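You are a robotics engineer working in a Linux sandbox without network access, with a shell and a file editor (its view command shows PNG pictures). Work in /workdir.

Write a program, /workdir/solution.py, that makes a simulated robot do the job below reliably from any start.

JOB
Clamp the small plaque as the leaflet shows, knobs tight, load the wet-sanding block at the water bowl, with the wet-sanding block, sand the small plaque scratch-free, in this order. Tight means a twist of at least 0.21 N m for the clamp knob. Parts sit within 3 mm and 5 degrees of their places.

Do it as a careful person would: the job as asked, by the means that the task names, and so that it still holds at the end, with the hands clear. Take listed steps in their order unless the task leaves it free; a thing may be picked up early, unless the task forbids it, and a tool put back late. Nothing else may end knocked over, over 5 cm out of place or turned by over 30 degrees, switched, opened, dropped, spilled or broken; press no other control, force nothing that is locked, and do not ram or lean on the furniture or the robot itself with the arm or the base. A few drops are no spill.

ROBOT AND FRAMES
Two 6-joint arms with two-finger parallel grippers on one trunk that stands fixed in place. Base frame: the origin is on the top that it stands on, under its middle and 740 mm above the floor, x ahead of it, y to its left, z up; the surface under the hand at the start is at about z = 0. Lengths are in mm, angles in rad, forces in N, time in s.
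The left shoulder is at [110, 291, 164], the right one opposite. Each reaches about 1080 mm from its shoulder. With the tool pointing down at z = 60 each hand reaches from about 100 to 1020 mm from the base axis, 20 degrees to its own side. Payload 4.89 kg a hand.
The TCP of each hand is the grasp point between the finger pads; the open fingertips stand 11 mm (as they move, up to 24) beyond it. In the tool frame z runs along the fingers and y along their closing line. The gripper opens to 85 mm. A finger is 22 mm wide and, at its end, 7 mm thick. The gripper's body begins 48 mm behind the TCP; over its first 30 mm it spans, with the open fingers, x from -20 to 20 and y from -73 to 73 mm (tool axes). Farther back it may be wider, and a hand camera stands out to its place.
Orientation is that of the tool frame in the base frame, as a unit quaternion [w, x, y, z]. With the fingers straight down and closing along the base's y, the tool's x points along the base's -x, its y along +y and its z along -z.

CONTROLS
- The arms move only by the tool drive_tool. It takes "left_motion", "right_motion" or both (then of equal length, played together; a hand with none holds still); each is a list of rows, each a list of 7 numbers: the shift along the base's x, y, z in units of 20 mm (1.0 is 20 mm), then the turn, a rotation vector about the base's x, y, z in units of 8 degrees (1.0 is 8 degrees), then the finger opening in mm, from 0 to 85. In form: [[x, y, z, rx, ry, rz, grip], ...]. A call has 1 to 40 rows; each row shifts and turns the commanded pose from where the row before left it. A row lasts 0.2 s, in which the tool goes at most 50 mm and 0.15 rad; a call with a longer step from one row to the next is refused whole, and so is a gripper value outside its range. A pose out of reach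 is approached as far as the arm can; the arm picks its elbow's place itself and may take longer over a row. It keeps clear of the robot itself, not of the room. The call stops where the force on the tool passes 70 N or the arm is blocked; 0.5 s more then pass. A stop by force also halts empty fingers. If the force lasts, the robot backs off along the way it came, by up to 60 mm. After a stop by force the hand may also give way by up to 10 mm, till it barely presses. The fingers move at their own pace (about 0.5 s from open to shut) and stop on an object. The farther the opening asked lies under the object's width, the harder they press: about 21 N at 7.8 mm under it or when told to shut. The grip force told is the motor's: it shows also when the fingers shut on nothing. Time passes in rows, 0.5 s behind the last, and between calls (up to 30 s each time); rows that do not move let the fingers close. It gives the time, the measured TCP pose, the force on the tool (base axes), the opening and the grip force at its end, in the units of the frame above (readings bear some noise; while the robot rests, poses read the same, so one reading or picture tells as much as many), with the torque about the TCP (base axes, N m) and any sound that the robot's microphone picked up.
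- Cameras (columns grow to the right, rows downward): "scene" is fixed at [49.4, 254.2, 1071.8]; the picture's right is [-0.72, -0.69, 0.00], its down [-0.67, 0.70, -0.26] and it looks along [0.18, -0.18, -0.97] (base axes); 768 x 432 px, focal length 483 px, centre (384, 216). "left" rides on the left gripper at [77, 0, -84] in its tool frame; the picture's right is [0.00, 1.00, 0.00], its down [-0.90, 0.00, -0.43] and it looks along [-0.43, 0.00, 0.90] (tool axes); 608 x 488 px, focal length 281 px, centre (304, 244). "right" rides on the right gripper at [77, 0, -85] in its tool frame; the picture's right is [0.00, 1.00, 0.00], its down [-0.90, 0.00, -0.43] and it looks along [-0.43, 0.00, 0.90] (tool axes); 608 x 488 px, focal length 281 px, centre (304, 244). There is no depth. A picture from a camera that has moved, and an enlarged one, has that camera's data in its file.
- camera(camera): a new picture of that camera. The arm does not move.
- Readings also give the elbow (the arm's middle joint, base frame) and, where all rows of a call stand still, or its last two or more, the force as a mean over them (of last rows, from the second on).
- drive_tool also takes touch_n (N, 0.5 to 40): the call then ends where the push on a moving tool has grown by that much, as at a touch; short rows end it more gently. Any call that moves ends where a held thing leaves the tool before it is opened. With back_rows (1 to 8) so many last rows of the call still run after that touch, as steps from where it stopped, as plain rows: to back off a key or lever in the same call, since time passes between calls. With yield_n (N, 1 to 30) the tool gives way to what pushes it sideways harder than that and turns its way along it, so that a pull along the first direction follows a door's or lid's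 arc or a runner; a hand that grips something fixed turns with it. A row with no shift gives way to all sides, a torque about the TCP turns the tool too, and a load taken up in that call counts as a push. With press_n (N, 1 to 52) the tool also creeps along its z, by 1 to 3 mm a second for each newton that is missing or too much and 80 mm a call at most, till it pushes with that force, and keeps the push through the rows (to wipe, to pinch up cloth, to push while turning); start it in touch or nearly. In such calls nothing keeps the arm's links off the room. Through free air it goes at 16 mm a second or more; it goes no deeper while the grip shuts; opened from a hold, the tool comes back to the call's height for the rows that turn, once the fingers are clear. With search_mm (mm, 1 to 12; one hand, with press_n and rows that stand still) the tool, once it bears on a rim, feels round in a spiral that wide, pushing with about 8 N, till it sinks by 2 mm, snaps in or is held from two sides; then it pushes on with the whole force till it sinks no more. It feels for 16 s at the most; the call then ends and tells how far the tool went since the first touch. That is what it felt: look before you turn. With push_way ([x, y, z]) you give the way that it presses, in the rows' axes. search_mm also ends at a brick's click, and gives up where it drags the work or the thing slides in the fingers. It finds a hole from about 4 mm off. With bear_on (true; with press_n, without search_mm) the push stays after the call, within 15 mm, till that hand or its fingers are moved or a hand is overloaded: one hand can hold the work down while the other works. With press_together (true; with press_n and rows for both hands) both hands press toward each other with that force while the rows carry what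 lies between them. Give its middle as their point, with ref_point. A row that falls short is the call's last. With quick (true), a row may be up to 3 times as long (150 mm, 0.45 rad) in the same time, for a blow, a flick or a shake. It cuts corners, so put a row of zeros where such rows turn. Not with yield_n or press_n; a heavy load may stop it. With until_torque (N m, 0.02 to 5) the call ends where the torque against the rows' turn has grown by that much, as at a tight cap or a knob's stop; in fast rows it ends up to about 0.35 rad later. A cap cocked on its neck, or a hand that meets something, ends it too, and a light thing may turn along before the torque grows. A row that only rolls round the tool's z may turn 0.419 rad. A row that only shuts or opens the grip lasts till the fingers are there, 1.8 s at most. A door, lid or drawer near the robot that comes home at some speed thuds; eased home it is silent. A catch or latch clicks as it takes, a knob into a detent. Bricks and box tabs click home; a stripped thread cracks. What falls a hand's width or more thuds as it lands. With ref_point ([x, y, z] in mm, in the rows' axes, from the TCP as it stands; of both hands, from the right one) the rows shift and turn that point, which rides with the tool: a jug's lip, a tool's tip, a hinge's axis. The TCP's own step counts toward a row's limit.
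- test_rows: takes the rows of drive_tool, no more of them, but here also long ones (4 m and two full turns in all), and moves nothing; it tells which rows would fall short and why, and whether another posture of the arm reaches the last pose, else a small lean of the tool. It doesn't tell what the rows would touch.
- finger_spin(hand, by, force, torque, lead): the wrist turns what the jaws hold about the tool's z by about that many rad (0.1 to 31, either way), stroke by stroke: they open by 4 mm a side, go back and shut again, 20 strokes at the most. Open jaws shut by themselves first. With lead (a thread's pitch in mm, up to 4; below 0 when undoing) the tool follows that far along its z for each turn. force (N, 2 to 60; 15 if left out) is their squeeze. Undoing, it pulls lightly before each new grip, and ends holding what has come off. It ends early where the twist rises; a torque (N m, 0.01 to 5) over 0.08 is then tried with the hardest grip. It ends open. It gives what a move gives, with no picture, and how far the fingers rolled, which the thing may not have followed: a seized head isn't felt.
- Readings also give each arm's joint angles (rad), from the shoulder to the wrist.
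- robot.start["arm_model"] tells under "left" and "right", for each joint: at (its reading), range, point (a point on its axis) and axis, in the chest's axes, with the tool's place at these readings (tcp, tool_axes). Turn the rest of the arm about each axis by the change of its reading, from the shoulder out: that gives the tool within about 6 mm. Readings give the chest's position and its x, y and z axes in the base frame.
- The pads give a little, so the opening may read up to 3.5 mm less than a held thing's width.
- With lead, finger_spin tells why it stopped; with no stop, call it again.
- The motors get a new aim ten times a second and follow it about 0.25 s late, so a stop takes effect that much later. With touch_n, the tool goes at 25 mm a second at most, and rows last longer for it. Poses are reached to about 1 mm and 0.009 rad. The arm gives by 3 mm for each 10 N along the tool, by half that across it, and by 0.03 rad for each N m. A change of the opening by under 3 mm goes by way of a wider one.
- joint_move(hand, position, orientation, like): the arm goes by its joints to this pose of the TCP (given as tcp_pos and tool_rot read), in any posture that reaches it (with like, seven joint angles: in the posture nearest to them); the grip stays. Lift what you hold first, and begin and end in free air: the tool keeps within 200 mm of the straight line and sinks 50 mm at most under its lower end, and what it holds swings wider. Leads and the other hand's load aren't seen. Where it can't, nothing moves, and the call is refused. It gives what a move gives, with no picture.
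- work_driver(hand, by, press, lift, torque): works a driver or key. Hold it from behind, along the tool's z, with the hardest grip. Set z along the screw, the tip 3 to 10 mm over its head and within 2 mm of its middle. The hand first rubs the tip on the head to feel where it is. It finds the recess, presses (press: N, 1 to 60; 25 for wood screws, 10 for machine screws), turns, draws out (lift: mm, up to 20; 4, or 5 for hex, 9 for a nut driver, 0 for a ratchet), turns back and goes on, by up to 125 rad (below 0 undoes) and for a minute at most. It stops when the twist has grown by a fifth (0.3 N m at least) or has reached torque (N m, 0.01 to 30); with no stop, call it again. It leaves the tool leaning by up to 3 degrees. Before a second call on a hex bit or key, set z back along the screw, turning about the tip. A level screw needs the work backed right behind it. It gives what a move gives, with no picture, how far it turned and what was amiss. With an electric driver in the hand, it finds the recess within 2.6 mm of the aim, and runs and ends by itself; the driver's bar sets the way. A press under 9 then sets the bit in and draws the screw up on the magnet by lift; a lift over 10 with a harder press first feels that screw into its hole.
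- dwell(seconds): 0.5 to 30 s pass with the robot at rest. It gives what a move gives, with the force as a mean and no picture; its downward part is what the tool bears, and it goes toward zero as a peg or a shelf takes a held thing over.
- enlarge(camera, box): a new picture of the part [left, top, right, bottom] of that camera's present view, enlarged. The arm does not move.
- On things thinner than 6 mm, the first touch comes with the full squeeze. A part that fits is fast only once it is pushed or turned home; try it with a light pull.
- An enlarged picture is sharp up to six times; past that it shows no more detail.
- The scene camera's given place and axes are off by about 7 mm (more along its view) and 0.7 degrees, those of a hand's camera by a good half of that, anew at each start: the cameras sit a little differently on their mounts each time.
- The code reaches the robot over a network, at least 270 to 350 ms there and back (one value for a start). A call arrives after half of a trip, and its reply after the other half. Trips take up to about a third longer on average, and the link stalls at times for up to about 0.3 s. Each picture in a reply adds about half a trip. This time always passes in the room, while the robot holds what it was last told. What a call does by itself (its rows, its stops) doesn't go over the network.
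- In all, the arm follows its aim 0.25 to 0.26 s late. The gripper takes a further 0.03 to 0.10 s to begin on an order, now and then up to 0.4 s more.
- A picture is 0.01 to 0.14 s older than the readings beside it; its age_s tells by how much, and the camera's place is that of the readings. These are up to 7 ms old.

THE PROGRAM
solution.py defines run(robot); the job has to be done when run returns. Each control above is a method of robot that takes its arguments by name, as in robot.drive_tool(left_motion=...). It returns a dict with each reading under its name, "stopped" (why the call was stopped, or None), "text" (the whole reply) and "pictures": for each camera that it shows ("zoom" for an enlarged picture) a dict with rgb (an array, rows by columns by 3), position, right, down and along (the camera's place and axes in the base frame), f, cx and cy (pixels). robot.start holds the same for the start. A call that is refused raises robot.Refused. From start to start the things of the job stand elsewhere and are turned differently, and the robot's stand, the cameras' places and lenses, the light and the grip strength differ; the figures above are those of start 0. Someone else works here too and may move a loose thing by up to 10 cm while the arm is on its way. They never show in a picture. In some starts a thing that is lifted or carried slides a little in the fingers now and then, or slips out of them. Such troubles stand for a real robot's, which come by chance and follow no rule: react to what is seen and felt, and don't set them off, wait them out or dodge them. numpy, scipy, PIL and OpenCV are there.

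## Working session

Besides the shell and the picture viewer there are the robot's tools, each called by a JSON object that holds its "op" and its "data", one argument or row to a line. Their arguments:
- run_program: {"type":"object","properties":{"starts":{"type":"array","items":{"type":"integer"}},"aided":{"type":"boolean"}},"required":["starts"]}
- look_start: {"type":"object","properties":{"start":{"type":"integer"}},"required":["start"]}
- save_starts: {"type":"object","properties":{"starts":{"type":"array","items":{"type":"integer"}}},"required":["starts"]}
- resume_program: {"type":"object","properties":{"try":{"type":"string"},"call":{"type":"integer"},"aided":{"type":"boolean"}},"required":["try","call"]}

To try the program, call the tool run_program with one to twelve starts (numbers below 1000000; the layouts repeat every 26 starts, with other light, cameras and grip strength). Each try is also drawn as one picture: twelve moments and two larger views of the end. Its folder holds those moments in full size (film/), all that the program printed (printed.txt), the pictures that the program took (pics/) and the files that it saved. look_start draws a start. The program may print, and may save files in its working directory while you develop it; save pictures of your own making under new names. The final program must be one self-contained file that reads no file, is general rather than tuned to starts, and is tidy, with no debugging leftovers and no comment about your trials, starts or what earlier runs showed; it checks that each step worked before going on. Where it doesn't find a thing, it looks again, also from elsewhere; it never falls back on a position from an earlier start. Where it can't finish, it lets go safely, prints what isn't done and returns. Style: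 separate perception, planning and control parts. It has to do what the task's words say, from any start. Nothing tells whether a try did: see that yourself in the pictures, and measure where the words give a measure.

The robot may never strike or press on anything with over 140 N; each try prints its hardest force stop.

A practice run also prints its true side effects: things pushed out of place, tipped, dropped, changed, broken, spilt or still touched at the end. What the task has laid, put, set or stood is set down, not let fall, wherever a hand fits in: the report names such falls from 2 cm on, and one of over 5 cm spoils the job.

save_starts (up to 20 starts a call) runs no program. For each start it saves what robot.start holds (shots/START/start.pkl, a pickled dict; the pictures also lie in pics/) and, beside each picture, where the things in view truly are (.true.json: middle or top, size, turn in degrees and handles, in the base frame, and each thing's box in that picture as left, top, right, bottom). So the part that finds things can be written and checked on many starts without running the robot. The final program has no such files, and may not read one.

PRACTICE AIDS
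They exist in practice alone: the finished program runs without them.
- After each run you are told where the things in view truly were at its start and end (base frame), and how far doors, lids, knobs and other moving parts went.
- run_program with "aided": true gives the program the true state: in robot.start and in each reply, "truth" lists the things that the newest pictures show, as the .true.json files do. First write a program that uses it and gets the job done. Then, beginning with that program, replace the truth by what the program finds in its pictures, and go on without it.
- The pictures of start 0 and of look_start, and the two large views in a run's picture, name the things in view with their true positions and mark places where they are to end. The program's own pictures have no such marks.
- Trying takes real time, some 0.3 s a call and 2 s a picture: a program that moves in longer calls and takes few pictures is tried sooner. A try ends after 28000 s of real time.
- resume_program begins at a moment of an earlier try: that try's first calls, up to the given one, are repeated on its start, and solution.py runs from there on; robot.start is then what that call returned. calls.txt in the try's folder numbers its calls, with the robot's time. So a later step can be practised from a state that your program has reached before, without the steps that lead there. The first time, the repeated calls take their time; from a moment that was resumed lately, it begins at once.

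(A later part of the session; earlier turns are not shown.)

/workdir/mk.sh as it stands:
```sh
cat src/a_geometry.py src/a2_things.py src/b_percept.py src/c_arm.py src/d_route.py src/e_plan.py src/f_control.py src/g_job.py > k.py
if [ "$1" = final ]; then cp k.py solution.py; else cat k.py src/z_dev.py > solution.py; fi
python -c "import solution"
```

```bash
cd /workdir && cat src/g_job.py src/z_dev.py; cat dv.py t24.py lg.sh ed.py; df -h /workdir | tail -1; ls runs | tail -30
```

```text
# ----------------------------------------------------------------------------
# The job
# ----------------------------------------------------------------------------

KNOB_TORQUE = 0.3
SANDING_FORCE = 10.0


class Job:
    TRIES = 10

    def __init__(self, robot):
        self.cell = Cell(robot)
        self.room = self.cell.room
        self.steps = [
            ("look over the table", self.cell.explore),
            ("measure the jig", self.cell.calibrate),
            ("fit the first jaw", lambda: self.fit_jaw(0)),
            ("fit the second jaw", lambda: self.fit_jaw(np.pi)),
            ("tighten the first knob", lambda: self.fit_knob(0)),
            ("tighten the second knob", lambda: self.fit_knob(np.pi)),
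            ("lay the plaque between the jaws", self.fit_plaque),
            ("wet the block and sand the plaque", self.sand),
            ("put the block back", self.return_block)]

    def run(self):
        try:
            while self.steps:
                self.persist(*self.steps[0])
                del self.steps[0]
        except Failure as failure:
            print(f"Stopped: {failure}. Not done: {'; '.join(name for name, _ in self.steps)}.")
        self.recover()

    def persist(self, name, step):
        """Do a step, and after a setback tidy up and do it again."""
        for _ in range(self.TRIES):
            try:
                return step()
            except Setback as setback:
                print(f"Setback ({name}): {setback}.")
                self.recover()
        raise Failure(f"could not {name}")

    def recover(self):
        """Leave both hands empty and clear of the things."""
        for arm in self.cell.arms.values():
            try:
                if arm.holding:
                    self.put_aside(arm)
            except Setback as trouble:
                print(f"While setting down: {trouble}.")
            if arm.thing:
                self.cell.lose(arm.thing)
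                with contextlib.suppress(Setback):
                    arm.let_go()
            try:
                self.rise(arm)
            except Setback as trouble:
                print(f"While drawing back: {trouble}.")

    @staticmethod
    def rise(arm):
        """Draw a hand straight up to where it is clear of all things."""
        lowest = arm.thing.kind.lowest(arm.pose @ arm.hold) if arm.thing else arm.pose[2, 3] - 45
        if lowest < CARRY_HEIGHT - 3:
            arm.move(raised(arm.pose, CARRY_HEIGHT - lowest))

    def fetch(self, kind, stages):
        """Take a loose thing of a kind in a way that suits the stages it is to go through. Gives the arm."""
        for _ in range(10):
            things = self.cell.loose(kind)
            things = [thing for thing in things if thing.home is not None] or things
            plan = best_plan(self.room, self.cell.views, things, stages)
            if plan is None:
                self.cell.lose(things[0])
                raise Setback(f"no hand can get at the {kind.name}")
            arm = self.cell.arms[plan.side]
            if self.take(arm, plan):
                if plan.attitude is None:
                    return arm
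                self.put_down(arm, [plan.place])
                self.cell.lose(plan.thing)
        raise Setback(f"the {kind.name} could not be taken")

    def take(self, arm, plan):
        """Grip and lift a thing. Gives False if it does not lie as planned or cannot be reached that way."""
        thing = plan.thing
        self.room.tried.append((arm.side, thing.pose @ plan.grasp))
        self.cell.make_way(arm, plan.poses)
        arm.set_grip(opening_for(thing.kind, plan.grasp))
        self.cell.travel(arm, raised(thing.pose @ plan.grasp, LOOK_HEIGHT))
        if self.cell.confirm(arm, thing) > 15:
            return False
        goal = thing.pose @ plan.grasp
        roomy = empty_mover(arm.side, self.room, thing, plan.grasp).margin([goal, raised(goal, 45)]) >= -1
        if not (roomy and arm.can_follow(line(arm.pose, goal, 12))):
            return False
        arm.settle(raised(goal, 45), 1.5)
        short = arm.pose[2, 3] - goal[2, 3] + 1 if arm.feel(goal, 6) else 0
        if short > 5 or self.cell.confirm(arm, thing) > 4:
            self.rise(arm)
            return False
        arm.settle(raised(thing.pose @ plan.grasp, short), 1.0)
        arm.set_grip(0)
        arm.thing, arm.hold = thing, centred(thing.kind, inv(arm.pose) @ thing.pose)
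        if thing.home is None:
            thing.home = thing.pose
        if not arm.holding:
            raise Setback(f"the fingers did not close on the {thing.kind.name}")
        self.rise(arm)
        return True

    def bring(self, arm, stage):
        """Carry the held thing over the best of a stage's choices, and look how it is held. Gives that choice."""
        grasp = inv(arm.hold)
        cost, choice, poses = best_choice(self.room, arm.side, arm.thing, grasp, stage, arm.pose)
        if not np.isfinite(cost):
            raise Setback(f"the {arm.thing.kind.name} cannot be brought to its place as it is held")
        if self.cell.mover(arm).margins(poses)[:, 3].min() < 0:
            self.cell.make_way(arm, poses)
        self.cell.travel(arm, poses[-1])
        self.cell.check_hold(arm)
        return choice

    def touch_down(self, arm, place, above):
        """Lower the held thing from a height over a place till it bears. Gives its height over that place."""
        goal = place @ inv(arm.hold)
        arm.settle(raised(goal, above))
        arm.feel(raised(goal, -8), 3)
        return (arm.pose @ arm.hold)[2, 3] - place[2, 3]

    def put_down(self, arm, places):
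        """Set the held thing down at the handiest of some places."""
        place = self.bring(arm, [[place] for place in places])[0]
        if self.touch_down(arm, place, 55) > 10:
            raise Setback(f"something is in the way of the {arm.thing.kind.name}")
        arm.let_go().pose = place
        self.rise(arm)

    def put_aside(self, arm):
        """Set the held thing down where it first lay, or else on a free spot, or else right below."""
        thing = arm.thing
        spare = free_spots(self.room, self.cell.views, thing, arm.pose[:3, 3])
        for places in itertools.chain([[thing.home]], itertools.islice(spare, 6)):
            try:
                self.rise(arm)
                return self.put_down(arm, places)
            except Setback:
                if not arm.holding:
                    raise
        arm.feel(raised(arm.pose, -250), 3)

    def insert(self, arm, seat, above, force, tolerance):
        """Feel the held part onto its stud, from a height at which it is still free."""
        for search in (3, 4, 5):
            self.touch_down(arm, seat, above)
            for _ in range(2):
                arm.press(force, search_mm=search)
                if (arm.pose @ arm.hold)[2, 3] - seat[2, 3] < tolerance:
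                    return
            self.rise(arm)
            self.cell.check_hold(arm)
        raise Setback(f"the {arm.thing.kind.name} does not go into its place")

    def lay_in(self, arm, seat, tilted):
        """Set the plaque's heel down, slide it home into that jaw, and lower the other end."""
        if self.touch_down(arm, tilted, 22) > 7:
            raise Setback("the plaque's heel does not come down between the jaws")
        arm.feel(seat @ shift(-14, 0, 1) @ inv(seat) @ arm.pose, 4, 1.0)
        arm.press(5, [pose @ inv(arm.hold) for pose in bedding_path(seat, arm.pose @ arm.hold)])

    def verify(self, arm, thing, seat):
        """Draw back from a fitted part and look that it sits in its place."""
        arm.move(raised(arm.pose, LOOK_HEIGHT))
        views = [self.cell.look(arm), *self.cell.look_across(arm, seat)]
        fit = fit_pose(views, thing.kind, seat, UNROLLED)
        if not fit.good or distance(fit.pose, seat) > 4 or angle(fit.pose, seat) > deg(4):
            self.cell.lose(thing)
            raise Setback(f"the {thing.kind.name} does not sit in its place")
        thing.pose, thing.loose = seat, False

    def fit_jaw(self, end):
        stage = jaw_seats(self.cell.jig, end)
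        arm = self.fetch(JAW, [stage])
        jaw, seat = arm.thing, self.bring(arm, stage)[0]
        self.insert(arm, seat, STUD.size[2] + 6 - seat[2, 3], 8, 4)
        arm.let_go()
        self.verify(arm, jaw, seat)

    def fit_knob(self, end):
        stage = knob_seats(self.cell.jig, end)
        arm = self.fetch(KNOB, [stage])
        knob, seat = arm.thing, self.bring(arm, stage)[0]
        self.insert(arm, raised(seat, THREAD_LENGTH), 16, 6, 3)
        arm.let_go()
        axis = flat(*seat[:2, 3], arm.pose[2, 3], yaw_and_tilt(arm.pose)[0]) @ DOWN
        arm.settle(axis)
        stopped, rolled = arm.spin(1, torque=KNOB_TORQUE)
        if "rose to the torque" not in stopped or rolled < 0.7 * THREAD_ANGLE:
            arm.spin(-1)
            arm.thing = knob
            if arm.holding:
                arm.set_grip(0)
                self.put_aside(arm)
            if not arm.thing:
                self.cell.lose(knob)
            raise Setback("the knob did not run down its thread till tight")
        knob.pose, knob.loose = seat, False
        self.rise(arm)

    def fit_plaque(self):
        stage = plaque_seats(self.cell.jig)
        arm = self.fetch(PLAQUE, [stage])
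        plaque, (seat, tilted) = arm.thing, self.bring(arm, stage)
        self.lay_in(arm, seat, tilted)
        arm.let_go()
        self.verify(arm, plaque, seat)

    def sand(self):
        bowl = self.cell.loose(BOWL)[0]
        stage = sanding_poses(self.cell.jig)
        arm = self.fetch(BLOCK, [dips(bowl.pose), stage])
        self.wet(arm, bowl)
        middle = self.bring(arm, stage)[0]
        if abs(self.touch_down(arm, middle, 15)) > 6:
            raise Setback("the block does not meet the plaque's top")
        start = arm.pose
        arm.press(SANDING_FORCE, sanding_path(self.cell.jig, start, 2))
        self.rise(arm)
        self.put_aside(arm)
        views = list(self.cell.look_from((arm.side, self.cell.jig[:2, 3], 150, deg(yaw)) for yaw in (0, 180)))
        if not views or haze_share(views, plaque_seats(self.cell.jig)[0][0]) > 0.01:
            raise Setback("the plaque does not look clear all over")

    def wet(self, arm, bowl):
        """Dip the held block to the bowl's floor."""
        for _ in range(3):
            dip = self.bring(arm, dips(bowl.pose))[0]
            if self.cell.confirm(arm, bowl) < 15:
                break
        if abs(self.touch_down(arm, dip, 55)) > 8:
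            raise Setback("the block does not meet the bowl's floor")
        self.cell.link.call("dwell", seconds=2)
        self.rise(arm)

    def return_block(self):
        block = self.cell.loose(BLOCK)[0]
        if distance(block.pose, block.home) > 15 or angle(block.pose, block.home) > deg(12):
            self.put_down(self.fetch(BLOCK, [[[block.home]]]), [block.home])


def run(robot):
    Job(robot).run()


# ---- development only
import pickle, time, traceback, sys
np.set_printoptions(precision=1, suppress=True, linewidth=220)
LOG = []; SAVED = []; STATE = {"n": 0, "truth": {}}
def log(*a):
    LOG.append(" ".join(str(x) for x in a))
def ps(p):
    y, t = yaw_and_tilt(p) if p[2, 2] < 0 else (yaw_of(p), Rotation.from_matrix((turn(z=-yaw_of(p)) @ p)[:3, :3]).as_rotvec())
    return f"({p[0,3]:.1f},{p[1,3]:.1f},{p[2,3]:.1f}|{np.degrees(y):.1f}|{np.degrees(t[0]):.1f},{np.degrees(t[1]):.1f})"
_print = print
def print(*a):
    log("PRINT", *a); _print(f"[{STATE['n']}]", *a)
_call = Link.call
def call(self, control, **k):
    STATE["n"] += 1
    r = _call(self, control, **k)
    side = k.get("hand") or k.get("camera") or ("left" if "left_motion" in k else "right")
    opts = {a: b for a, b in k.items() if "motion" not in a and a != "push_way"}
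    rows = len(k.get(side + "_motion", []))
    if control == "camera":
        STATE["pic"] = r["pictures"][side]
        if r.get("truth"): STATE["truth"] = r["truth"]
        log(STATE["n"], "camera", side)
    elif control == "test_rows":
        if "would fall short" in r["text"] or STATE["n"] < 3: log(STATE["n"], "test", side, r["text"][:300].replace("\n", " | "))
    else:
        extra = " | ".join(l for l in r["text"].split("\n") if not l.startswith(("left_", "right_", "chest", "t:", "stops so far")) and "joints allow" not in l)
        w, x, y, z = r[side + "_tool_rot"]
        p = shift(*r[side + "_tcp_pos"]) @ turn(*Rotation.from_quat([x, y, z, w]).as_rotvec())
        log(STATE["n"], f"t{r['t']:.0f}", control[:5], side[0], rows, opts or "", ps(p), "f", r[side + "_wrist_force"], "w", r[side + "_width"], extra[:230].replace("; the commanded pose now lies on the row's line, as far along as the tool got", "").replace("; the commanded pose is now the measured one", ""))
    return r
Link.call = call
_view_of = Cell.view_of
def view_of(self, arm, picture):
    v = _view_of(self, arm, picture)
    v.n = STATE["n"]
    ok, jpg = cv2.imencode(".png", np.asarray(picture["rgb"])[..., ::-1])
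    SAVED.append(dict(n=STATE["n"], side=arm.side, png=jpg, pic={a: b for a, b in picture.items() if a != "rgb"}, camera=v.camera, hidden=np.packbits(v.hidden),
                      tool=arm.pose, mount=arm.mount, width=arm.width, truth=STATE["truth"], held=arm.thing and arm.thing.kind.name, hold=arm.hold, jig=getattr(self, "jig", None),
                      by=sys._getframe(2).f_code.co_name, things=[(t.kind.name, t.pose, t.loose) for t in self.room.things]))
    return v
Cell.view_of = view_of
def true_of(kind, pose):
    c = [t for t in (STATE["truth"] or []) if t["name"].split()[-1] == kind.name.split()[-1]]
    if not c: return ""
    t = min(c, key=lambda t: np.hypot(*(pose[:2, 3] - t["centre"][:2])))
    return f"true {t['centre']} {t.get('yaw')} {t.get('tilt', '')} mid {apply(pose, [0, 0, kind.size[2] / 2])}"
_fit_pose = fit_pose
def fit_pose(views, kind, pose, *a, **k):
    f = _fit_pose(views, kind, pose, *a, **k)
    by = sys._getframe(1).f_code.co_name
    if by in ("verify", "confirm"):
        log("  fit", by, kind.name, ps(pose), "->", ps(f.pose), f"seen {f.seen:.2f} sup {f.support:.2f}", true_of(kind, f.pose))
    return f
_fit_held = fit_held
def fit_held(view, kind, tool, hold):
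    f = _fit_held(view, kind, tool, hold)
    log("  fit check_hold", kind.name, ps(tool @ hold), "->", ps(f.pose), f"seen {f.seen:.2f} sup {f.support:.2f}", true_of(kind, f.pose))
    return f
_locate = locate
def locate(views, kind, near, levels):
    f = _locate(views, kind, near, levels)
    log("  fit locate", kind.name, near, levels, "->", ps(f.pose), "up", f.pose[2, :3], f"seen {f.seen:.2f} sup {f.support:.2f}", true_of(kind, f.pose))
    return f
_haze = haze_share
def haze_share(views, pose):
    h = _haze(views, pose); log("  haze", h); return h
_calibrate = calibrate
def calibrate(views, jig):
    e, f = _calibrate(views, jig)
    log("  calib", len(views), e[:3, 3], 1000 * Rotation.from_matrix(e[:3, :3]).as_rotvec(), ps(f.pose), f"{f.seen:.2f} {f.support:.2f}")
    return e, f
def traced(cls, name):
    old = getattr(cls, name)
    def new(self, *a, **k):
        log(">>", name, *[x.side if isinstance(x, Arm) else x.name if isinstance(x, Kind) else f"{x.thing.kind.name} cost {x.cost:.1f}{' RELAY' * (x.attitude is not None)} grasp {ps(x.grasp)}" if isinstance(x, Plan) else x if isinstance(x, (str, bool)) else "" for x in a])
        r = old(self, *a, **k)
        if name in ("explore",): log("  things", [(t.kind.name, ps(t.pose)) for t in self.room.things], "wall", self.room.wall, "leaflet", ps(self.room.leaflet.pose), self.room.leaflet.doubt)
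        return r
    setattr(cls, name, new)
for c, names in ((Cell, ("explore", "search", "make_way")), (Job, ("persist", "take", "bring", "put_down", "insert", "lay_in"))):
    for n in names: traced(c, n)
import os
START = int(os.getcwd().split("start")[-1]) if "start" in os.getcwd() else 0
RNG = np.random.default_rng(START); DROPS = {}
if START >= 100000:
    # practice: let things fall on purpose
    WHAT = {1: (KNOB,), 2: (JAW,), 3: (PLAQUE,), 4: (BLOCK,), 5: (KNOB, JAW, PLAQUE, BLOCK)}[START // 100000]
    _drive = Arm.drive
    def drive(self, poses, **options):
        by = sys._getframe(1).f_code.co_name
        if self.thing and self.thing.kind in WHAT and by == "try_travel" and self.thing.upright and DROPS.get(self.thing.kind, 0) < (3 if len(WHAT) == 1 else 1) and RNG.random() < 0.7:
            kind = self.thing.kind; DROPS[kind] = DROPS.get(kind, 0) + 1
            cut = int(RNG.integers(1, len(poses) + 1)) if RNG.random() < 0.7 else len(poses)
            _drive(self, poses[:cut])
            tilt = RNG.choice([-1, 1]) * RNG.uniform(0, {KNOB: 40, BLOCK: 35}.get(kind, 8))
            _drive(self, line(self.pose, self.pose @ turn(y=deg(tilt)), 10))
            log("DROP", kind.name, ps(self.pose)); self.grip = 85.0
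            _drive(self, [self.pose] * 2)
        return _drive(self, poses, **options)
    Arm.drive = drive
_run = run
def run(robot):
    t0 = time.process_time()
    try:
        _run(robot)
    except Exception:
        print(traceback.format_exc()[-900:])
    finally:
        log("calls", STATE["n"], "cpu", round(time.process_time() - t0), "MB", __import__("resource").getrusage(0).ru_maxrss // 1024)
        open("log.txt", "w").write("\n".join(LOG) + "\n")
        pickle.dump(SAVED, open("views.pkl", "wb"))
from k import *
import pickle,glob,sys
from util import mont
np.set_printoptions(precision=2,suppress=True,linewidth=200)
def views(run): return pickle.load(open(f'/workdir/runs/{run}/views.pkl','rb'))
def rgb(w): return cv2.imdecode(w['png'],1)[...,::-1]
def mk(w):
    v=View({**w['pic'],'rgb':rgb(w)},w['camera']); h,wd=v.hidden.shape
    v.hidden=np.unpackbits(w['hidden'])[:h*wd].reshape(h,wd).copy(); return v
KINDS={k.name.split()[-1]:k for k in (JAW,KNOB,PLAQUE,BLOCK,BOWL)}
def truths(w,kind):
    out=[]
    for t in w['truth'] or []:
        if t['name'].split()[-1]==kind.name.split()[-1]:
            out.append(flat(*t['centre'],deg(t.get('yaw',0)))@shift(z=-{JAW:6,KNOB:10,PLAQUE:9,BLOCK:21,BOWL:22}[kind]))
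    return out
def draw(w,items=(),mask=True,layer=None,rng=None):
    v=mk(w); im=rgb(w)[...,::-1].copy()
    if layer:
        L=LAYERS[layer](*np.moveaxis(v.rgb,-1,0)); im=cv2.cvtColor((np.clip((L-rng[0])/(rng[1]-rng[0]),0,1)*255).astype('uint8'),cv2.COLOR_GRAY2BGR)
    if mask:
        c,_=cv2.findContours(v.hidden,cv2.RETR_LIST,cv2.CHAIN_APPROX_NONE); cv2.drawContours(im,c,-1,(0,0,255),1)
    for kind,pose in items:
        for p in v.project(apply(pose,kind.silhouette(apply(inv(pose),v.camera[:3,3]))[0])): 
            if np.abs(p).max()<2000: cv2.circle(im,(int(round(p[0])),int(round(p[1]))),1,(0,255,0),-1)
    cv2.putText(im,f"{w['n']} {w['by']}",(5,18),0,.6,(0,255,255),2)
    return im
_views=views
def views(run):
    V=_views(run)
    for side in SIDES:
        L=[w for w in V if w['side']==side]
        E=[inv(camera_pose(w['pic']))@w['camera'] for w in L]
        for w in L: w['camera']=camera_pose(w['pic'])@E[-1]
    return V
def views(run,recal=True):
    V=_views(run)
    for side in SIDES:
        L=[w for w in V if w['side']==side]
        for w in L: w['camera']=w['tool']@L[0]['mount']
        C=[w for w in L if w['by']=='look_from' and w['things'] and w['jig'] is None]
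        if len(C)<3: continue
        J=[p for n,p,l in C[0]['things'] if n=='jig'][0]
        e,f=calibrate([mk(w) for w in C],J)
        if VERB: print(run,side,len(C),e[:3,3],1000*Rotation.from_matrix(e[:3,:3]).as_rotvec(),f.pose[:2,3],np.degrees(yaw_of(f.pose)).round(2),round(f.support,2))
        for w in L: w['camera']=w['camera']@e
    return V
VERB=False
# in-hand fits against the truth
from dv import *
import time
R={}
for run in sorted(glob.glob('runs/019_*')+glob.glob('runs/022_*')):
    if not glob.glob(run+'/views.pkl'): continue
    for w in views(run[5:]):
        if w['by']!='check_hold': continue
        kind=KINDS[w['held'].split()[-1]]; p=w['tool']@w['hold']
        T=truths(w,kind)
        if not T: continue
        mid=lambda q:apply(q,[0,0,kind.size[2]/2])
        t=min(T,key=lambda t:distance(t,p))
        f=fit_held(mk(w),kind,w['tool'],w['hold'])
        e0,e1=(w['tool'][:3,:3].T@(mid(q)-mid(t)) for q in (p,f.pose))
        R.setdefault(kind.name,[]).append([*e0,*e1,f.support])
        if abs(e1[0])>1.8 or f.support<0.75: print(run[5:],w['n'],kind.name,e0,e1,round(f.support,2))
for k_,v in R.items():
    v=np.array(v); print(k_,len(v),'rms prior',np.sqrt((v[:,:3]**2).mean(0)),'fit',np.sqrt((v[:,3:6]**2).mean(0)),'max',np.abs(v[:,3:6]).max(0),v[:,6].min())
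# lg.sh run from to : compact log between call numbers
awk -v a=$2 -v b=$3 '/^[0-9]+ /{n=$1} n>=a && n<=b' runs/$1/log.txt | grep -v "make_way" | awk '!( $3=="drive" && $5==1 && $6 !~ /^\{/ && $0 !~ /stopped/ && lastw==$NF ) {print} $3=="drive"{lastw=$NF}' | sed -e 's/head pan, tilt: [^|]*|\?//; s/stopped in row \([0-9]*\) ([a-z]* hand): /STOP\1 /; s/the force on the tool changed by as much as was asked/touch/; s/the [a-z]* tool went since the first touch:/went/; s/ drive / /; s/ mid \[.*//' | cut -c1-${4:-170}
import glob
def sub(a,b):
    hits=[p for p in sorted(glob.glob('/workdir/src/*.py')) if a in open(p).read()]
    if len(hits)!=1 or open(hits[0]).read().count(a)!=1:
        print('!! SUB FAILED',len(hits),repr(a[:70])); return
    s=open(hits[0]).read(); open(hits[0],'w').write(s.replace(a,b))
def between(a,b,new):
    """replace from the start of a up to (not including) b"""
    hits=[p for p in sorted(glob.glob('/workdir/src/*.py')) if a in open(p).read()]
    if len(hits)!=1: print('!! BETWEEN FAILED',len(hits),repr(a[:70])); return
    s=open(hits[0]).read(); i=s.index(a); j=s.index(b,i+1) if b else len(s)
    open(hits[0],'w').write(s[:i]+new+s[j:])
/dev/vda        252G  3.1G   79G   4% /
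019_start11
019_start15
019_start2
019_start24
019_start3
019_start7
020_start15
021_start11
022_start30
022_start31
022_start32
022_start34
022_start35
022_start36
022_start38
022_start39
022_start40
022_start41
022_start42
022_start50
023_start31
023_start34
023_start35
023_start38
023_start40
023_start43
023_start44
023_start45
023_start46
023_start50
```

```bash
cd /workdir && sh mk.sh && time python t24.py 2>&1 | tail -30
```

```text
022_start34 255 sanding block [ 1.5  -0.35  0.17] [ 2.26 -0.62 -0.2 ] 1.0
022_start36 221 sanding block [ 4.01 -0.08 -8.14] [ 1.85 -0.11 -0.38] 1.0
022_start41 191 plaque [-2.09 -0.41 -1.81] [ -1.03  -0.29 -12.64] 0.55
jig jaw 30 rms prior [1.1  0.38 0.78] fit [0.78 0.49 0.62] max [1.4  1.   1.79] 0.8787878787878788
clamp knob 30 rms prior [1.03 0.45 0.74] fit [0.64 0.53 1.03] max [1.43 1.21 1.97] 0.8636363636363636
plaque 15 rms prior [0.99 0.25 1.92] fit [0.61 0.46 3.31] max [ 1.09  0.86 12.64] 0.5476190476190477
sanding block 60 rms prior [1.05 0.47 1.89] fit [0.77 0.54 0.63] max [2.26 1.27 1.4 ] 1.0
real	0m19.373s
user	0m17.532s
sys	0m1.528s
```

{"op": "run_program", "data": {
  "starts": [100001,100002,200001,200010,300002,300005,400001,400006,43,46],
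  "aided": true
}}

```text
start 100001: the program ran to its end; ended at 756 s after 254 calls; force stops 0; side effects: none; picture: runs/024_start100001/film.png
truly, at the start (base frame, mm): small plaque middle [244.0, 320.0, 9.0], turned -148.0 degrees; jig jaw middle [108.0, -68.0, 6.0], turned -177.0 degrees; jig jaw middle [426.0, 20.0, 6.0], turned 101.0 degrees; clamp knob middle [331.0, -96.0, 10.0], turned -3.0 degrees; clamp knob middle [358.0, -178.0, 10.0], turned 108.0 degrees; wet-sanding block middle [399.0, 340.0, 21.0], turned 76.0 degrees; water bowl middle [251.0, 467.0, 22.0], turned -85.0 degrees; sanding leaflet middle [603.0, 78.0, 133.0], turned -96.0 degrees
truly, at the end (base frame, mm): small plaque middle [296.0, 104.0, 25.0], turned -90.0 degrees; jig jaw middle [295.0, 8.0, 22.0], turned -91.0 degrees; jig jaw middle [294.0, 201.0, 22.0], turned 90.0 degrees; clamp knob middle [295.0, 229.0, 38.0], turned -21.0 degrees; clamp knob middle [295.0, -19.0, 38.0], turned 79.0 degrees; wet-sanding block middle [398.0, 339.0, 21.0], turned 76.0 degrees; water bowl middle [251.0, 467.0, 22.0], turned -85.0 degrees; sanding leaflet middle [603.0, 78.0, 133.0], turned -96.0 degrees; orange t-shirt middle [353.0, -317.0, 31.0]

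start 100002: the program ran to its end; ended at 1889 s after 766 calls; force stops 0; side effects: none; picture: runs/024_start100002/film.png
truly, at the start (base frame, mm): small plaque middle [102.0, 278.0, 9.0], turned -1.0 degrees; jig jaw middle [121.0, 62.0, 6.0], turned -165.0 degrees; jig jaw middle [278.0, -142.0, 6.0], turned -102.0 degrees; clamp knob middle [453.0, -4.0, 10.0], turned 129.0 degrees; clamp knob middle [444.0, -191.0, 10.0], turned -115.0 degrees; wet-sanding block middle [462.0, 265.0, 21.0], turned -52.0 degrees; water bowl middle [409.0, 433.0, 22.0], turned 61.0 degrees; sanding leaflet middle [609.0, -4.0, 133.0], turned -92.0 degrees; orange t-shirt middle [353.0, -317.0, 31.0]
truly, at the end (base frame, mm): small plaque middle [295.0, 105.0, 25.0], turned -90.0 degrees; jig jaw middle [294.0, 201.0, 22.0], turned 90.0 degrees; jig jaw middle [295.0, 9.0, 22.0], turned -89.0 degrees; clamp knob middle [295.0, 229.0, 38.0], turned 108.0 degrees; clamp knob middle [295.0, -19.0, 38.0], turned 60.0 degrees; water bowl middle [409.0, 433.0, 22.0], turned 61.0 degrees; sanding leaflet middle [609.0, -4.0, 133.0], turned -92.0 degrees; orange t-shirt middle [352.0, -317.0, 28.0]
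[169] Setback (tighten the second knob): the clamp knob slipped out of the fingers.
[278] Setback (tighten the second knob): the clamp knob slipped out of the fingers.
[383] Setback (tighten the second knob): the clamp knob slipped out of the fingers.
[700] Setback (wet the block and sand the plaque): the sanding block is no longer where it was.

start 200001: the program ran to its end; ended at 350 s after 226 calls; force stops 0; side effects: none; picture: runs/024_start200001/film.png
truly, at the start (base frame, mm): small plaque middle [316.0, 320.0, 9.0], turned -177.0 degrees; jig jaw middle [138.0, -68.0, 6.0], turned 113.0 degrees; jig jaw middle [303.0, -128.0, 6.0], turned -105.0 degrees; clamp knob middle [425.0, -47.0, 10.0], turned 169.0 degrees; clamp knob middle [378.0, -171.0, 10.0], turned -111.0 degrees; wet-sanding block middle [434.0, 191.0, 21.0], turned 104.0 degrees; water bowl middle [311.0, 459.0, 22.0], turned 13.0 degrees; sanding leaflet middle [602.0, 201.0, 133.0], turned -94.0 degrees; orange t-shirt middle [353.0, -317.0, 31.0]
truly, at the end (base frame, mm): small plaque middle [316.0, 320.0, 9.0], turned -177.0 degrees; jig jaw middle [199.0, 46.0, 6.0], turned 98.0 degrees; jig jaw middle [303.0, -128.0, 6.0], turned -105.0 degrees; clamp knob middle [425.0, -47.0, 10.0], turned 169.0 degrees; clamp knob middle [378.0, -171.0, 10.0], turned -111.0 degrees; wet-sanding block middle [434.0, 191.0, 21.0], turned 104.0 degrees; water bowl middle [311.0, 459.0, 22.0], turned 13.0 degrees; sanding leaflet middle [602.0, 201.0, 133.0], turned -94.0 degrees; orange t-shirt middle [353.0, -317.0, 31.0]
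[88] Setback (fit the first jaw): the jig jaw slipped out of the fingers.
[106] Setback (fit the first jaw): no hand can get at the jig jaw.
[121] Setback (fit the first jaw): no hand can get at the jig jaw.
[136] Setback (fit the first jaw): no hand can get at the jig jaw.
[151] Setback (fit the first jaw): no hand can get at the jig jaw.
[166] Setback (fit the first jaw): no hand can get at the jig jaw.
[181] Setback (fit the first jaw): no hand can get at the jig jaw.
[196] Setback (fit the first jaw): no hand can get at the jig jaw.
[211] Setback (fit the first jaw): no hand can get at the jig jaw.
[226] Setback (fit the first jaw): no hand can get at the jig jaw.
[226] Stopped: could not fit the first jaw. Not done: fit the first jaw; fit the second jaw; tighten the first knob; tighten the second knob; lay the plaque between the jaws; wet the block and sand the plaque; put the block back.

start 200010: the program ran to its end; ended at 430 s after 274 calls; force stops 0; side effects: none; picture: runs/024_start200010/film.png
truly, at the start (base frame, mm): small plaque middle [110.0, 234.0, 9.0], turned 58.0 degrees; jig jaw middle [135.0, 53.0, 6.0], turned 136.0 degrees; jig jaw middle [119.0, -69.0, 6.0], turned -38.0 degrees; clamp knob middle [256.0, -86.0, 10.0], turned 14.0 degrees; clamp knob middle [386.0, -133.0, 10.0], turned -38.0 degrees; wet-sanding block middle [384.0, 292.0, 21.0], turned -8.0 degrees; water bowl middle [359.0, 430.0, 22.0], turned -142.0 degrees; sanding leaflet middle [594.0, 83.0, 133.0], turned -93.0 degrees
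truly, at the end (base frame, mm): small plaque middle [110.0, 234.0, 9.0], turned 58.0 degrees; jig jaw middle [272.0, 190.0, 37.0], turned 89.0 degrees; jig jaw middle [119.0, -69.0, 6.0], turned -38.0 degrees; clamp knob middle [256.0, -86.0, 10.0], turned 14.0 degrees; clamp knob middle [386.0, -133.0, 10.0], turned -38.0 degrees; wet-sanding block middle [384.0, 292.0, 21.0], turned -8.0 degrees; water bowl middle [359.0, 430.0, 22.0], turned -142.0 degrees; sanding leaflet middle [594.0, 83.0, 133.0], turned -93.0 degrees
[83] Setback (fit the first jaw): the jig jaw slipped out of the fingers.
[116] Setback (fit the first jaw): the jig jaw slipped out of the fingers.
[145] Setback (fit the first jaw): the jig jaw slipped out of the fingers.
[179] Setback (fit the first jaw): the jig jaw slipped out of the fingers.
[199] Setback (fit the first jaw): no hand can get at the jig jaw.
[214] Setback (fit the first jaw): no hand can get at the jig jaw.
[229] Setback (fit the first jaw): no hand can get at the jig jaw.
[244] Setback (fit the first jaw): no hand can get at the jig jaw.
[259] Setback (fit the first jaw): no hand can get at the jig jaw.
[274] Setback (fit the first jaw): no hand can get at the jig jaw.
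[274] Stopped: could not fit the first jaw. Not done: fit the first jaw; fit the second jaw; tighten the first knob; tighten the second knob; lay the plaque between the jaws; wet the block and sand the plaque; put the block back.

start 300002: the program ran to its end; ended at 759 s after 254 calls; force stops 0; side effects: none; picture: runs/024_start300002/film.png
truly, at the start (base frame, mm): small plaque middle [185.0, 272.0, 9.0], turned 29.0 degrees; jig jaw middle [126.0, -43.0, 6.0], turned -43.0 degrees; jig jaw middle [167.0, 80.0, 6.0], turned 76.0 degrees; clamp knob middle [419.0, 21.0, 10.0], turned -6.0 degrees; clamp knob middle [470.0, -74.0, 10.0], turned -1.0 degrees; wet-sanding block middle [426.0, 123.0, 21.0], turned 69.0 degrees; water bowl middle [350.0, 459.0, 22.0], turned -147.0 degrees; sanding leaflet middle [596.0, 181.0, 133.0], turned -83.0 degrees; orange t-shirt middle [353.0, -317.0, 31.0]
truly, at the end (base frame, mm): small plaque middle [296.0, 105.0, 25.0], turned 90.0 degrees; jig jaw middle [295.0, 8.0, 22.0], turned -89.0 degrees; jig jaw middle [294.0, 202.0, 22.0], turned 90.0 degrees; clamp knob middle [295.0, 229.0, 38.0], turned -24.0 degrees; clamp knob middle [295.0, -19.0, 38.0], turned -42.0 degrees; wet-sanding block middle [425.0, 123.0, 21.0], turned 70.0 degrees; water bowl middle [350.0, 459.0, 22.0], turned -147.0 degrees; sanding leaflet middle [596.0, 181.0, 133.0], turned -83.0 degrees; orange t-shirt middle [353.0, -317.0, 31.0]

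start 300005: the program ran to its end; ended at 839 s after 306 calls; force stops 0; side effects: none; picture: runs/024_start300005/film.png
truly, at the start (base frame, mm): small plaque middle [256.0, 437.0, 9.0], turned 104.0 degrees; jig jaw middle [135.0, 124.0, 6.0], turned 139.0 degrees; jig jaw middle [121.0, -135.0, 6.0], turned -29.0 degrees; clamp knob middle [412.0, 9.0, 10.0], turned -131.0 degrees; clamp knob middle [446.0, -73.0, 10.0], turned -110.0 degrees; wet-sanding block middle [361.0, 319.0, 21.0], turned -174.0 degrees; water bowl middle [433.0, 473.0, 22.0], turned 179.0 degrees; sanding leaflet middle [595.0, 103.0, 133.0], turned -87.0 degrees
truly, at the end (base frame, mm): small plaque middle [294.0, 104.0, 25.0], turned 90.0 degrees; jig jaw middle [295.0, 202.0, 22.0], turned 91.0 degrees; jig jaw middle [295.0, 8.0, 22.0], turned -91.0 degrees; clamp knob middle [295.0, 229.0, 38.0], turned -154.0 degrees; clamp knob middle [295.0, -19.0, 38.0], turned -135.0 degrees; wet-sanding block middle [361.0, 317.0, 21.0], turned -175.0 degrees; water bowl middle [433.0, 473.0, 22.0], turned 179.0 degrees; sanding leaflet middle [595.0, 103.0, 133.0], turned -87.0 degrees; orange t-shirt middle [353.0, -317.0, 31.0]
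[205] Setback (lay the plaque between the jaws): the plaque slipped out of the fingers.

start 400001: the program ran to its end; ended at 973 s after 428 calls; force stops 0; side effects: none; picture: runs/024_start400001/film.png
truly, at the start (base frame, mm): small plaque middle [256.0, 437.0, 9.0], turned 104.0 degrees; jig jaw middle [135.0, 124.0, 6.0], turned 139.0 degrees; jig jaw middle [121.0, -135.0, 6.0], turned -29.0 degrees; clamp knob middle [412.0, 9.0, 10.0], turned -131.0 degrees; clamp knob middle [446.0, -73.0, 10.0], turned -110.0 degrees; wet-sanding block middle [361.0, 319.0, 21.0], turned -174.0 degrees; water bowl middle [433.0, 473.0, 22.0], turned 179.0 degrees; sanding leaflet middle [595.0, 103.0, 133.0], turned -87.0 degrees
truly, at the end (base frame, mm): small plaque middle [177.0, 447.0, 9.0], turned 105.0 degrees; jig jaw middle [295.0, 202.0, 22.0], turned 92.0 degrees; jig jaw middle [295.0, 9.0, 22.0], turned -91.0 degrees; clamp knob middle [295.0, 229.0, 38.0], turned -150.0 degrees; wet-sanding block middle [361.0, 319.0, 21.0], turned -174.0 degrees; water bowl middle [433.0, 473.0, 22.0], turned 179.0 degrees
[186] Setback (lay the plaque between the jaws): the plaque is no longer where it was.
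[215] Setback (lay the plaque between the jaws): no hand can get at the plaque.
[242] Setback (lay the plaque between the jaws): no hand can get at the plaque.
[268] Setback (lay the plaque between the jaws): no hand can get at the plaque.
[295] Setback (lay the plaque between the jaws): no hand can get at the plaque.
[322] Setback (lay the plaque between the jaws): no hand can get at the plaque.
[349] Setback (lay the plaque between the jaws): no hand can get at the plaque.
[375] Setback (lay the plaque between the jaws): no hand can get at the plaque.
[401] Setback (lay the plaque between the jaws): no hand can get at the plaque.
[428] Setback (lay the plaque between the jaws): no hand can get at the plaque.
[428] Stopped: could not lay the plaque between the jaws. Not done: lay the plaque between the jaws; wet the block and sand the plaque; put the block back.

start 400006: the program ran to its end; ended at 995 s after 381 calls; force stops 0; side effects: none; picture: runs/024_start400006/film.png
truly, at the start (base frame, mm): small plaque middle [150.0, 279.0, 9.0], turned 32.0 degrees; jig jaw middle [167.0, 55.0, 6.0], turned -139.0 degrees; jig jaw middle [323.0, -145.0, 6.0], turned -70.0 degrees; clamp knob middle [493.0, -82.0, 10.0], turned -176.0 degrees; clamp knob middle [448.0, -185.0, 10.0], turned -72.0 degrees; wet-sanding block middle [400.0, 284.0, 21.0], turned -66.0 degrees; water bowl middle [338.0, 419.0, 22.0], turned 79.0 degrees; sanding leaflet middle [595.0, 184.0, 133.0], turned -87.0 degrees; orange t-shirt middle [353.0, -317.0, 31.0]
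truly, at the end (base frame, mm): small plaque middle [295.0, 104.0, 25.0], turned 90.0 degrees; jig jaw middle [295.0, 201.0, 22.0], turned 91.0 degrees; jig jaw middle [295.0, 8.0, 22.0], turned -89.0 degrees; clamp knob middle [295.0, 229.0, 38.0], turned 160.0 degrees; clamp knob middle [295.0, -19.0, 38.0], turned -97.0 degrees; wet-sanding block middle [401.0, 284.0, 21.0], turned -66.0 degrees; water bowl middle [338.0, 419.0, 22.0], turned 79.0 degrees; sanding leaflet middle [595.0, 184.0, 133.0], turned -87.0 degrees; orange t-shirt middle [353.0, -317.0, 31.0]
[229] Setback (wet the block and sand the plaque): the sanding block slipped out of the fingers.
[274] Setback (wet the block and sand the plaque): the sanding block slipped out of the fingers.
[313] Setback (wet the block and sand the plaque): the sanding block slipped out of the fingers.

start 43: the program ran to its end; ended at 845 s after 297 calls; force stops 0; side effects: none; picture: runs/024_start43/film.png
truly, at the start (base frame, mm): small plaque middle [256.0, 437.0, 9.0], turned 104.0 degrees; jig jaw middle [135.0, 124.0, 6.0], turned 139.0 degrees; jig jaw middle [121.0, -135.0, 6.0], turned -29.0 degrees; clamp knob middle [412.0, 9.0, 10.0], turned -131.0 degrees; clamp knob middle [446.0, -73.0, 10.0], turned -110.0 degrees; wet-sanding block middle [361.0, 319.0, 21.0], turned -174.0 degrees; water bowl middle [433.0, 473.0, 22.0], turned 179.0 degrees; sanding leaflet middle [595.0, 103.0, 133.0], turned -87.0 degrees
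truly, at the end (base frame, mm): small plaque middle [296.0, 104.0, 25.0], turned 90.0 degrees; jig jaw middle [295.0, 202.0, 22.0], turned 90.0 degrees; jig jaw middle [295.0, 8.0, 22.0], turned -91.0 degrees; clamp knob middle [295.0, 229.0, 38.0], turned -149.0 degrees; clamp knob middle [295.0, -19.0, 38.0], turned -156.0 degrees; wet-sanding block middle [362.0, 319.0, 21.0], turned -174.0 degrees; sanding leaflet middle [595.0, 103.0, 133.0], turned -87.0 degrees; orange t-shirt middle [353.0, -317.0, 31.0]
[88] Setback (fit the first jaw): the jig jaw slipped out of the fingers.

start 46: the program ran to its end; ended at 903 s after 327 calls; force stops 0; side effects: none; picture: runs/024_start46/film.png
truly, at the start (base frame, mm): small plaque middle [250.0, 414.0, 9.0], turned 3.0 degrees; jig jaw middle [107.0, 132.0, 6.0], turned -45.0 degrees; jig jaw middle [121.0, 7.0, 6.0], turned 104.0 degrees; clamp knob middle [421.0, 148.0, 10.0], turned 168.0 degrees; clamp knob middle [401.0, 9.0, 10.0], turned 1.0 degrees; wet-sanding block middle [407.0, 222.0, 21.0], turned 91.0 degrees; water bowl middle [456.0, 537.0, 22.0], turned -109.0 degrees; sanding leaflet middle [584.0, 205.0, 133.0], turned -90.0 degrees; orange t-shirt middle [353.0, -217.0, 31.0]
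truly, at the end (base frame, mm): small plaque middle [295.0, 205.0, 25.0], turned 90.0 degrees; jig jaw middle [295.0, 302.0, 22.0], turned 91.0 degrees; jig jaw middle [295.0, 108.0, 22.0], turned -91.0 degrees; clamp knob middle [295.0, 329.0, 38.0], turned 146.0 degrees; clamp knob middle [295.0, 81.0, 38.0], turned -15.0 degrees; wet-sanding block middle [408.0, 222.0, 21.0], turned 91.0 degrees; water bowl middle [456.0, 537.0, 22.0], turned -109.0 degrees; sanding leaflet middle [584.0, 205.0, 133.0], turned -90.0 degrees; orange t-shirt middle [353.0, -217.0, 31.0]
[83] Setback (fit the first jaw): the jig jaw is no longer where it was.
[253] Setback (wet the block and sand the plaque): the water bowl is no longer where it was.
```

```bash
cd /workdir && sh lg.sh 024_start200001 80 125 220; echo; sh lg.sh 024_start400001 180 216 220; echo;  sh lg.sh 024_start200010 172 200 220; tail -qn1 runs/024_*/log.txt
```

```text
80 camera right
  fit confirm jig jaw (138.5,-67.5,-0.0|113.4|0.0,0.0) -> (139.0,-68.2,-0.0|113.2|0.0,0.0) seen 1.00 sup 0.97 true [138.0, -68.0, 6.0] 113.0 0
81 t140 r 1  (127.3,-42.9,23.4|112.8|-0.1,-0.1) f [-0.4, -0.2, -0.8] w 70.1 
83 t143 r 1  (129.2,-42.7,22.2|113.4|0.1,-0.1) f [-0.2, -0.7, -0.6] w 52.3 
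84 t146 r 7  (129.2,-44.1,95.1|113.4|0.1,-0.1) f [0.2, 0.4, -0.6] w 52.3 
>> bring right 
86 t148 r 4  (194.7,68.0,95.0|104.0|0.4,0.3) f [0.5, 0.3, -1.1] w 52.3 
DROP jig jaw (194.8,66.3,95.5|104.1|0.0,-3.9)
88 t150 r 2  (194.7,66.4,95.1|104.1|0.0,-3.9) f [0.3, -0.6, -0.5] w 85.3 
PRINT Setback (fit the first jaw): the jig jaw slipped out of the fingers.
89 t151 r 1  (194.7,66.4,95.0|104.1|0.0,-3.9) f [0.4, 0.0, -1.1] w 70.2 
90 t152 r 2  (194.5,66.6,116.0|104.1|0.1,-4.0) f [-0.1, -0.1, 0.5] w 70.2 
>> search 
92 t157 r 15  (200.8,41.0,259.8|0.0|0.3,-0.1) f [0.7, 0.6, 0.4] w 70.2 
93 t158 r 1  (200.8,41.1,259.7|0.1|0.3,-0.1) f [0.0, 0.5, 0.3] w 85.4 
94 camera right
96 t161 r 5  (134.7,49.0,120.7|0.1|-0.3,-0.1) f [0.5, -0.8, 0.6] w 85.4 
97 camera right
99 t166 r 17  (232.5,-4.3,120.8|119.7|0.1,0.2) f [0.3, 0.0, -0.2] w 85.4 
100 camera right
102 t169 r 9  (264.8,49.8,119.7|-179.9|-0.1,-0.2) f [0.0, -0.2, 0.2] w 85.4 
103 camera right
105 t174 r 17  (166.7,-5.8,119.5|59.9|0.1,0.2) f [-0.1, -0.3, 0.7] w 85.4 
106 camera right
  fit locate jig jaw [199.6  50.5   6.5] [0.0] -> (198.9,45.6,0.0|97.9|0.0,0.0) up [0. 0. 1.] seen 1.00 sup 0.89 true [199.0, 46.0, 6.0] 98.0 0
PRINT Setback (fit the first jaw): no hand can get at the jig jaw.
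>> search 
108 t180 r 9  (200.5,45.8,262.3|-0.3|0.1,0.2) f [-1.1, 0.3, 0.3] w 85.4 
109 camera right
111 t182 r 5  (134.3,51.6,117.3|0.3|-0.2,-0.3) f [-0.3, -0.3, 0.5] w 85.4 
112 camera right
114 t187 r 17  (233.2,-6.3,121.1|120.0|0.1,-0.1) f [0.3, 0.5, 0.0] w 85.4 
115 camera right
117 t191 r 9  (264.8,48.5,121.4|179.9|0.2,-0.1) f [-0.9, 0.1, 0.5] w 85.4 
118 camera right
120 t196 r 17  (167.6,-5.9,118.1|60.0|-0.2,-0.1) f [0.6, 0.3, -0.1] w 85.4 
121 camera right
  fit locate jig jaw [199.6  50.1   6.5] [0.0] -> (199.0,45.6,0.0|97.8|0.0,0.0) up [0. 0. 1.] seen 1.00 sup 0.90 true [199.0, 46.0, 6.0] 98.0 0
PRINT Setback (fit the first jaw): no hand can get at the jig jaw.
>> search 
123 t201 r 9  (196.6,45.7,259.3|0.1|0.1,0.3) f [0.3, 0.2, 0.2] w 85.4 
124 camera right

181 t610 r 15  (252.9,436.5,116.9|104.0|0.0,-11.9) f [0.6, 0.1, -0.6] w 69.7 
182 camera right
  fit confirm plaque (252.9,441.3,0.0|103.9|0.0,0.0) -> (255.4,436.3,0.0|103.9|0.0,0.0) seen 1.00 sup 1.00 true [256.0, 437.0, 9.0] 104.0 0
184 t613 r 4  (257.7,432.3,71.6|103.6|-0.0,-12.0) f [0.0, 0.3, 0.1] w 69.7 
185 t617 r 18 {'touch_n': 6} (256.0,432.1,29.3|103.6|0.1,-12.0) f [-0.4, -0.4, 0.1] w 69.7  STOP18 touch
186 camera right
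  fit confirm plaque (255.4,436.3,0.0|103.9|0.0,0.0) -> (255.4,436.3,0.0|103.9|0.0,0.0) seen 1.00 sup 0.00 true [177.0, 447.0, 9.0] 105.0 0
PRINT Setback (lay the plaque between the jaws): the plaque is no longer where it was.
187 t620 r 8  (255.5,431.9,117.2|103.6|-0.0,-12.0) f [-0.3, 0.2, 1.1] w 69.7 
>> search 
189 t626 r 21  (340.0,-104.4,338.6|30.0|0.3,-0.3) f [0.0, -0.4, 0.6] w 69.7 
191 t630 l 15  (253.9,404.9,262.1|-0.1|-0.1,-0.1) f [-0.5, 0.2, -0.5] w 85.3 
192 camera left
193 test left left hand would fall short: row 16, 17 (row 16: the arm would meet the robot's body; short by 8.0 mm and 0.122 rad; another posture of the arm reaches the last pose)
194 test left left hand would fall short: row 16, 17 (row 16: the arm would meet the robot's body; short by 8.0 mm and 0.122 rad; no clear posture reaches the last pose from here; it does with the tool turned by [-0.14, 
195 test left left hand would fall short: row 23 (row 23: the arm would meet the robot's body; short by 8.0 mm and 0.0 rad; another posture of the arm reaches the last pose)
196 test left left hand would fall short: row 23 (row 23: the arm would meet the robot's body; short by 11.0 mm and 0.0 rad; no clear posture reaches the last pose from here; it does with the tool turned by [-0.14, 0.227
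197 test left left hand would fall short: row 22 (row 22: the arm would meet the robot's body; short by 24.0 mm and 0.0 rad; no clear posture reaches the last pose from here; it does with the tool turned by [-0.14, 0.227
198 test left left hand would fall short: row 16, 17 (row 16: the arm would meet the robot's body; short by 8.0 mm and 0.122 rad; another posture of the arm reaches the last pose)
199 test left left hand would fall short: row 16, 17 (row 16: the arm would meet the robot's body; short by 8.0 mm and 0.122 rad; no clear posture reaches the last pose from here; it does with the tool turned by [-0.14, 
200 test left left hand would fall short: row 23 (row 23: the arm would meet the robot's body; short by 8.0 mm and 0.0 rad; another posture of the arm reaches the last pose)
201 test left left hand would fall short: row 23 (row 23: the arm would meet the robot's body; short by 11.0 mm and 0.0 rad; no clear posture reaches the last pose from here; it does with the tool turned by [-0.14, 0.227
202 test left left hand would fall short: row 22 (row 22: the arm would meet the robot's body; short by 24.0 mm and 0.0 rad; no clear posture reaches the last pose from here; it does with the tool turned by [-0.14, 0.227
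204 t640 l 25  (269.0,440.4,145.6|145.0|0.2,0.2) f [0.5, 0.5, 0.6] w 85.3 left hand out of reach, approached as far as the arm can: row 21 (row 21: the arm would meet the robot's body; short by 5.0 mm and 0.105 rad) | 
206 t641 l 5  (269.0,440.4,145.7|145.4|0.1,0.1) f [0.6, 0.3, 0.5] w 85.3 left hand out of reach, approached as far as the arm can: row 1 (row 1: the arm would meet the robot's body; short by 5.0 mm and 0.122 rad) | 
208 t648 l 26  (106.3,185.5,679.8|-45.0|0.3,-0.1) f [-0.2, 0.4, -0.8] w 85.3 
210 t653 r 18  (207.8,392.9,120.2|119.9|-0.0,0.3) f [0.6, 0.5, 0.6] w 69.7 
212 camera right
214 t657 r 9  (211.8,449.3,120.5|-179.8|0.2,-0.0) f [-1.4, 0.1, 0.4] w 85.1 
215 camera right
  fit locate plaque [176.6 448.1   9. ] [0.0] -> (176.7,446.8,0.0|105.7|0.0,0.0) up [0. 0. 1.] seen 0.93 sup 0.99 true [177.0, 447.0, 9.0] 105.0 0
PRINT Setback (lay the plaque between the jaws): no hand can get at the plaque.
>> search 

172 camera right
  fit confirm jig jaw (211.2,153.4,8.8|102.1|-15.4,2.6) -> (211.2,152.7,8.8|101.9|-15.4,2.6) seen 1.00 sup 1.00 true [209.0, 153.0, 15.0] 102.0 16
173 t281 r 1  (200.2,179.7,29.6|102.2|-15.4,2.6) f [-1.4, -0.7, -0.3] w 69.9 
174 t282 r 1  (200.1,179.7,29.8|102.2|-15.4,2.6) f [-0.1, 0.5, -0.5] w 52.0 
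175 t285 r 6  (198.5,179.6,101.5|102.2|-15.4,2.6) f [-0.1, -1.4, -0.1] w 52.0 
>> bring right 
177 t286 r 3  (271.6,216.6,96.4|92.7|-3.8,0.7) f [-0.6, 0.5, 0.2] w 52.0 
DROP jig jaw (272.6,216.4,96.5|92.8|-3.8,2.3)
179 t289 r 2  (272.5,216.5,96.5|92.8|-3.8,2.3) f [0.3, -0.3, 0.6] w 85.1 
PRINT Setback (fit the first jaw): the jig jaw slipped out of the fingers.
180 t290 r 1  (272.5,216.5,96.4|92.8|-3.8,2.3) f [-0.9, 0.3, 0.1] w 70.3 
181 t292 r 2  (273.3,216.7,116.9|92.8|-3.7,2.2) f [0.1, -1.2, 0.2] w 70.3 
>> search 
183 t294 l 4  (462.2,287.7,439.3|0.0|-0.1,0.1) f [-0.4, 1.0, -0.8] w 85.0 
185 t298 r 14  (273.7,188.3,258.7|0.1|0.1,-0.0) f [-0.4, -0.5, -1.0] w 70.3 
186 t299 r 1  (273.6,188.3,258.5|0.2|0.1,-0.0) f [-0.5, -0.2, -0.5] w 85.2 
187 camera right
189 t302 r 5  (216.4,194.5,120.9|-0.3|-0.1,0.1) f [0.6, -0.4, 0.0] w 85.2 
190 camera right
192 t308 r 17  (314.1,139.1,120.6|120.2|0.1,-0.2) f [0.2, 0.3, -1.1] w 85.2 
193 camera right
195 t311 r 9  (345.9,194.1,119.4|-179.9|-0.3,0.1) f [0.0, -0.4, -0.6] w 85.2 
196 camera right
198 t317 r 17  (250.0,137.5,119.5|59.5|0.1,-0.2) f [0.2, 0.0, -0.3] w 85.2 
199 camera right
  fit locate jig jaw [281.5 194.2   6.5] [0.0, np.float64(16.0)] -> (276.3,190.1,32.5|89.3|-40.9,-0.3) up [ 0.  -0.7  0.8] seen 1.00 sup 0.90 true [272.0, 190.0, 37.0] 89.0 40
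PRINT Setback (fit the first jaw): no hand can get at the jig jaw.
>> search 
calls 254 cpu 33 MB 232
calls 766 cpu 142 MB 275
calls 226 cpu 47 MB 234
calls 274 cpu 46 MB 238
calls 254 cpu 34 MB 235
calls 306 cpu 35 MB 235
calls 428 cpu 63 MB 233
calls 381 cpu 50 MB 237
calls 297 cpu 35 MB 233
calls 327 cpu 39 MB 233
```

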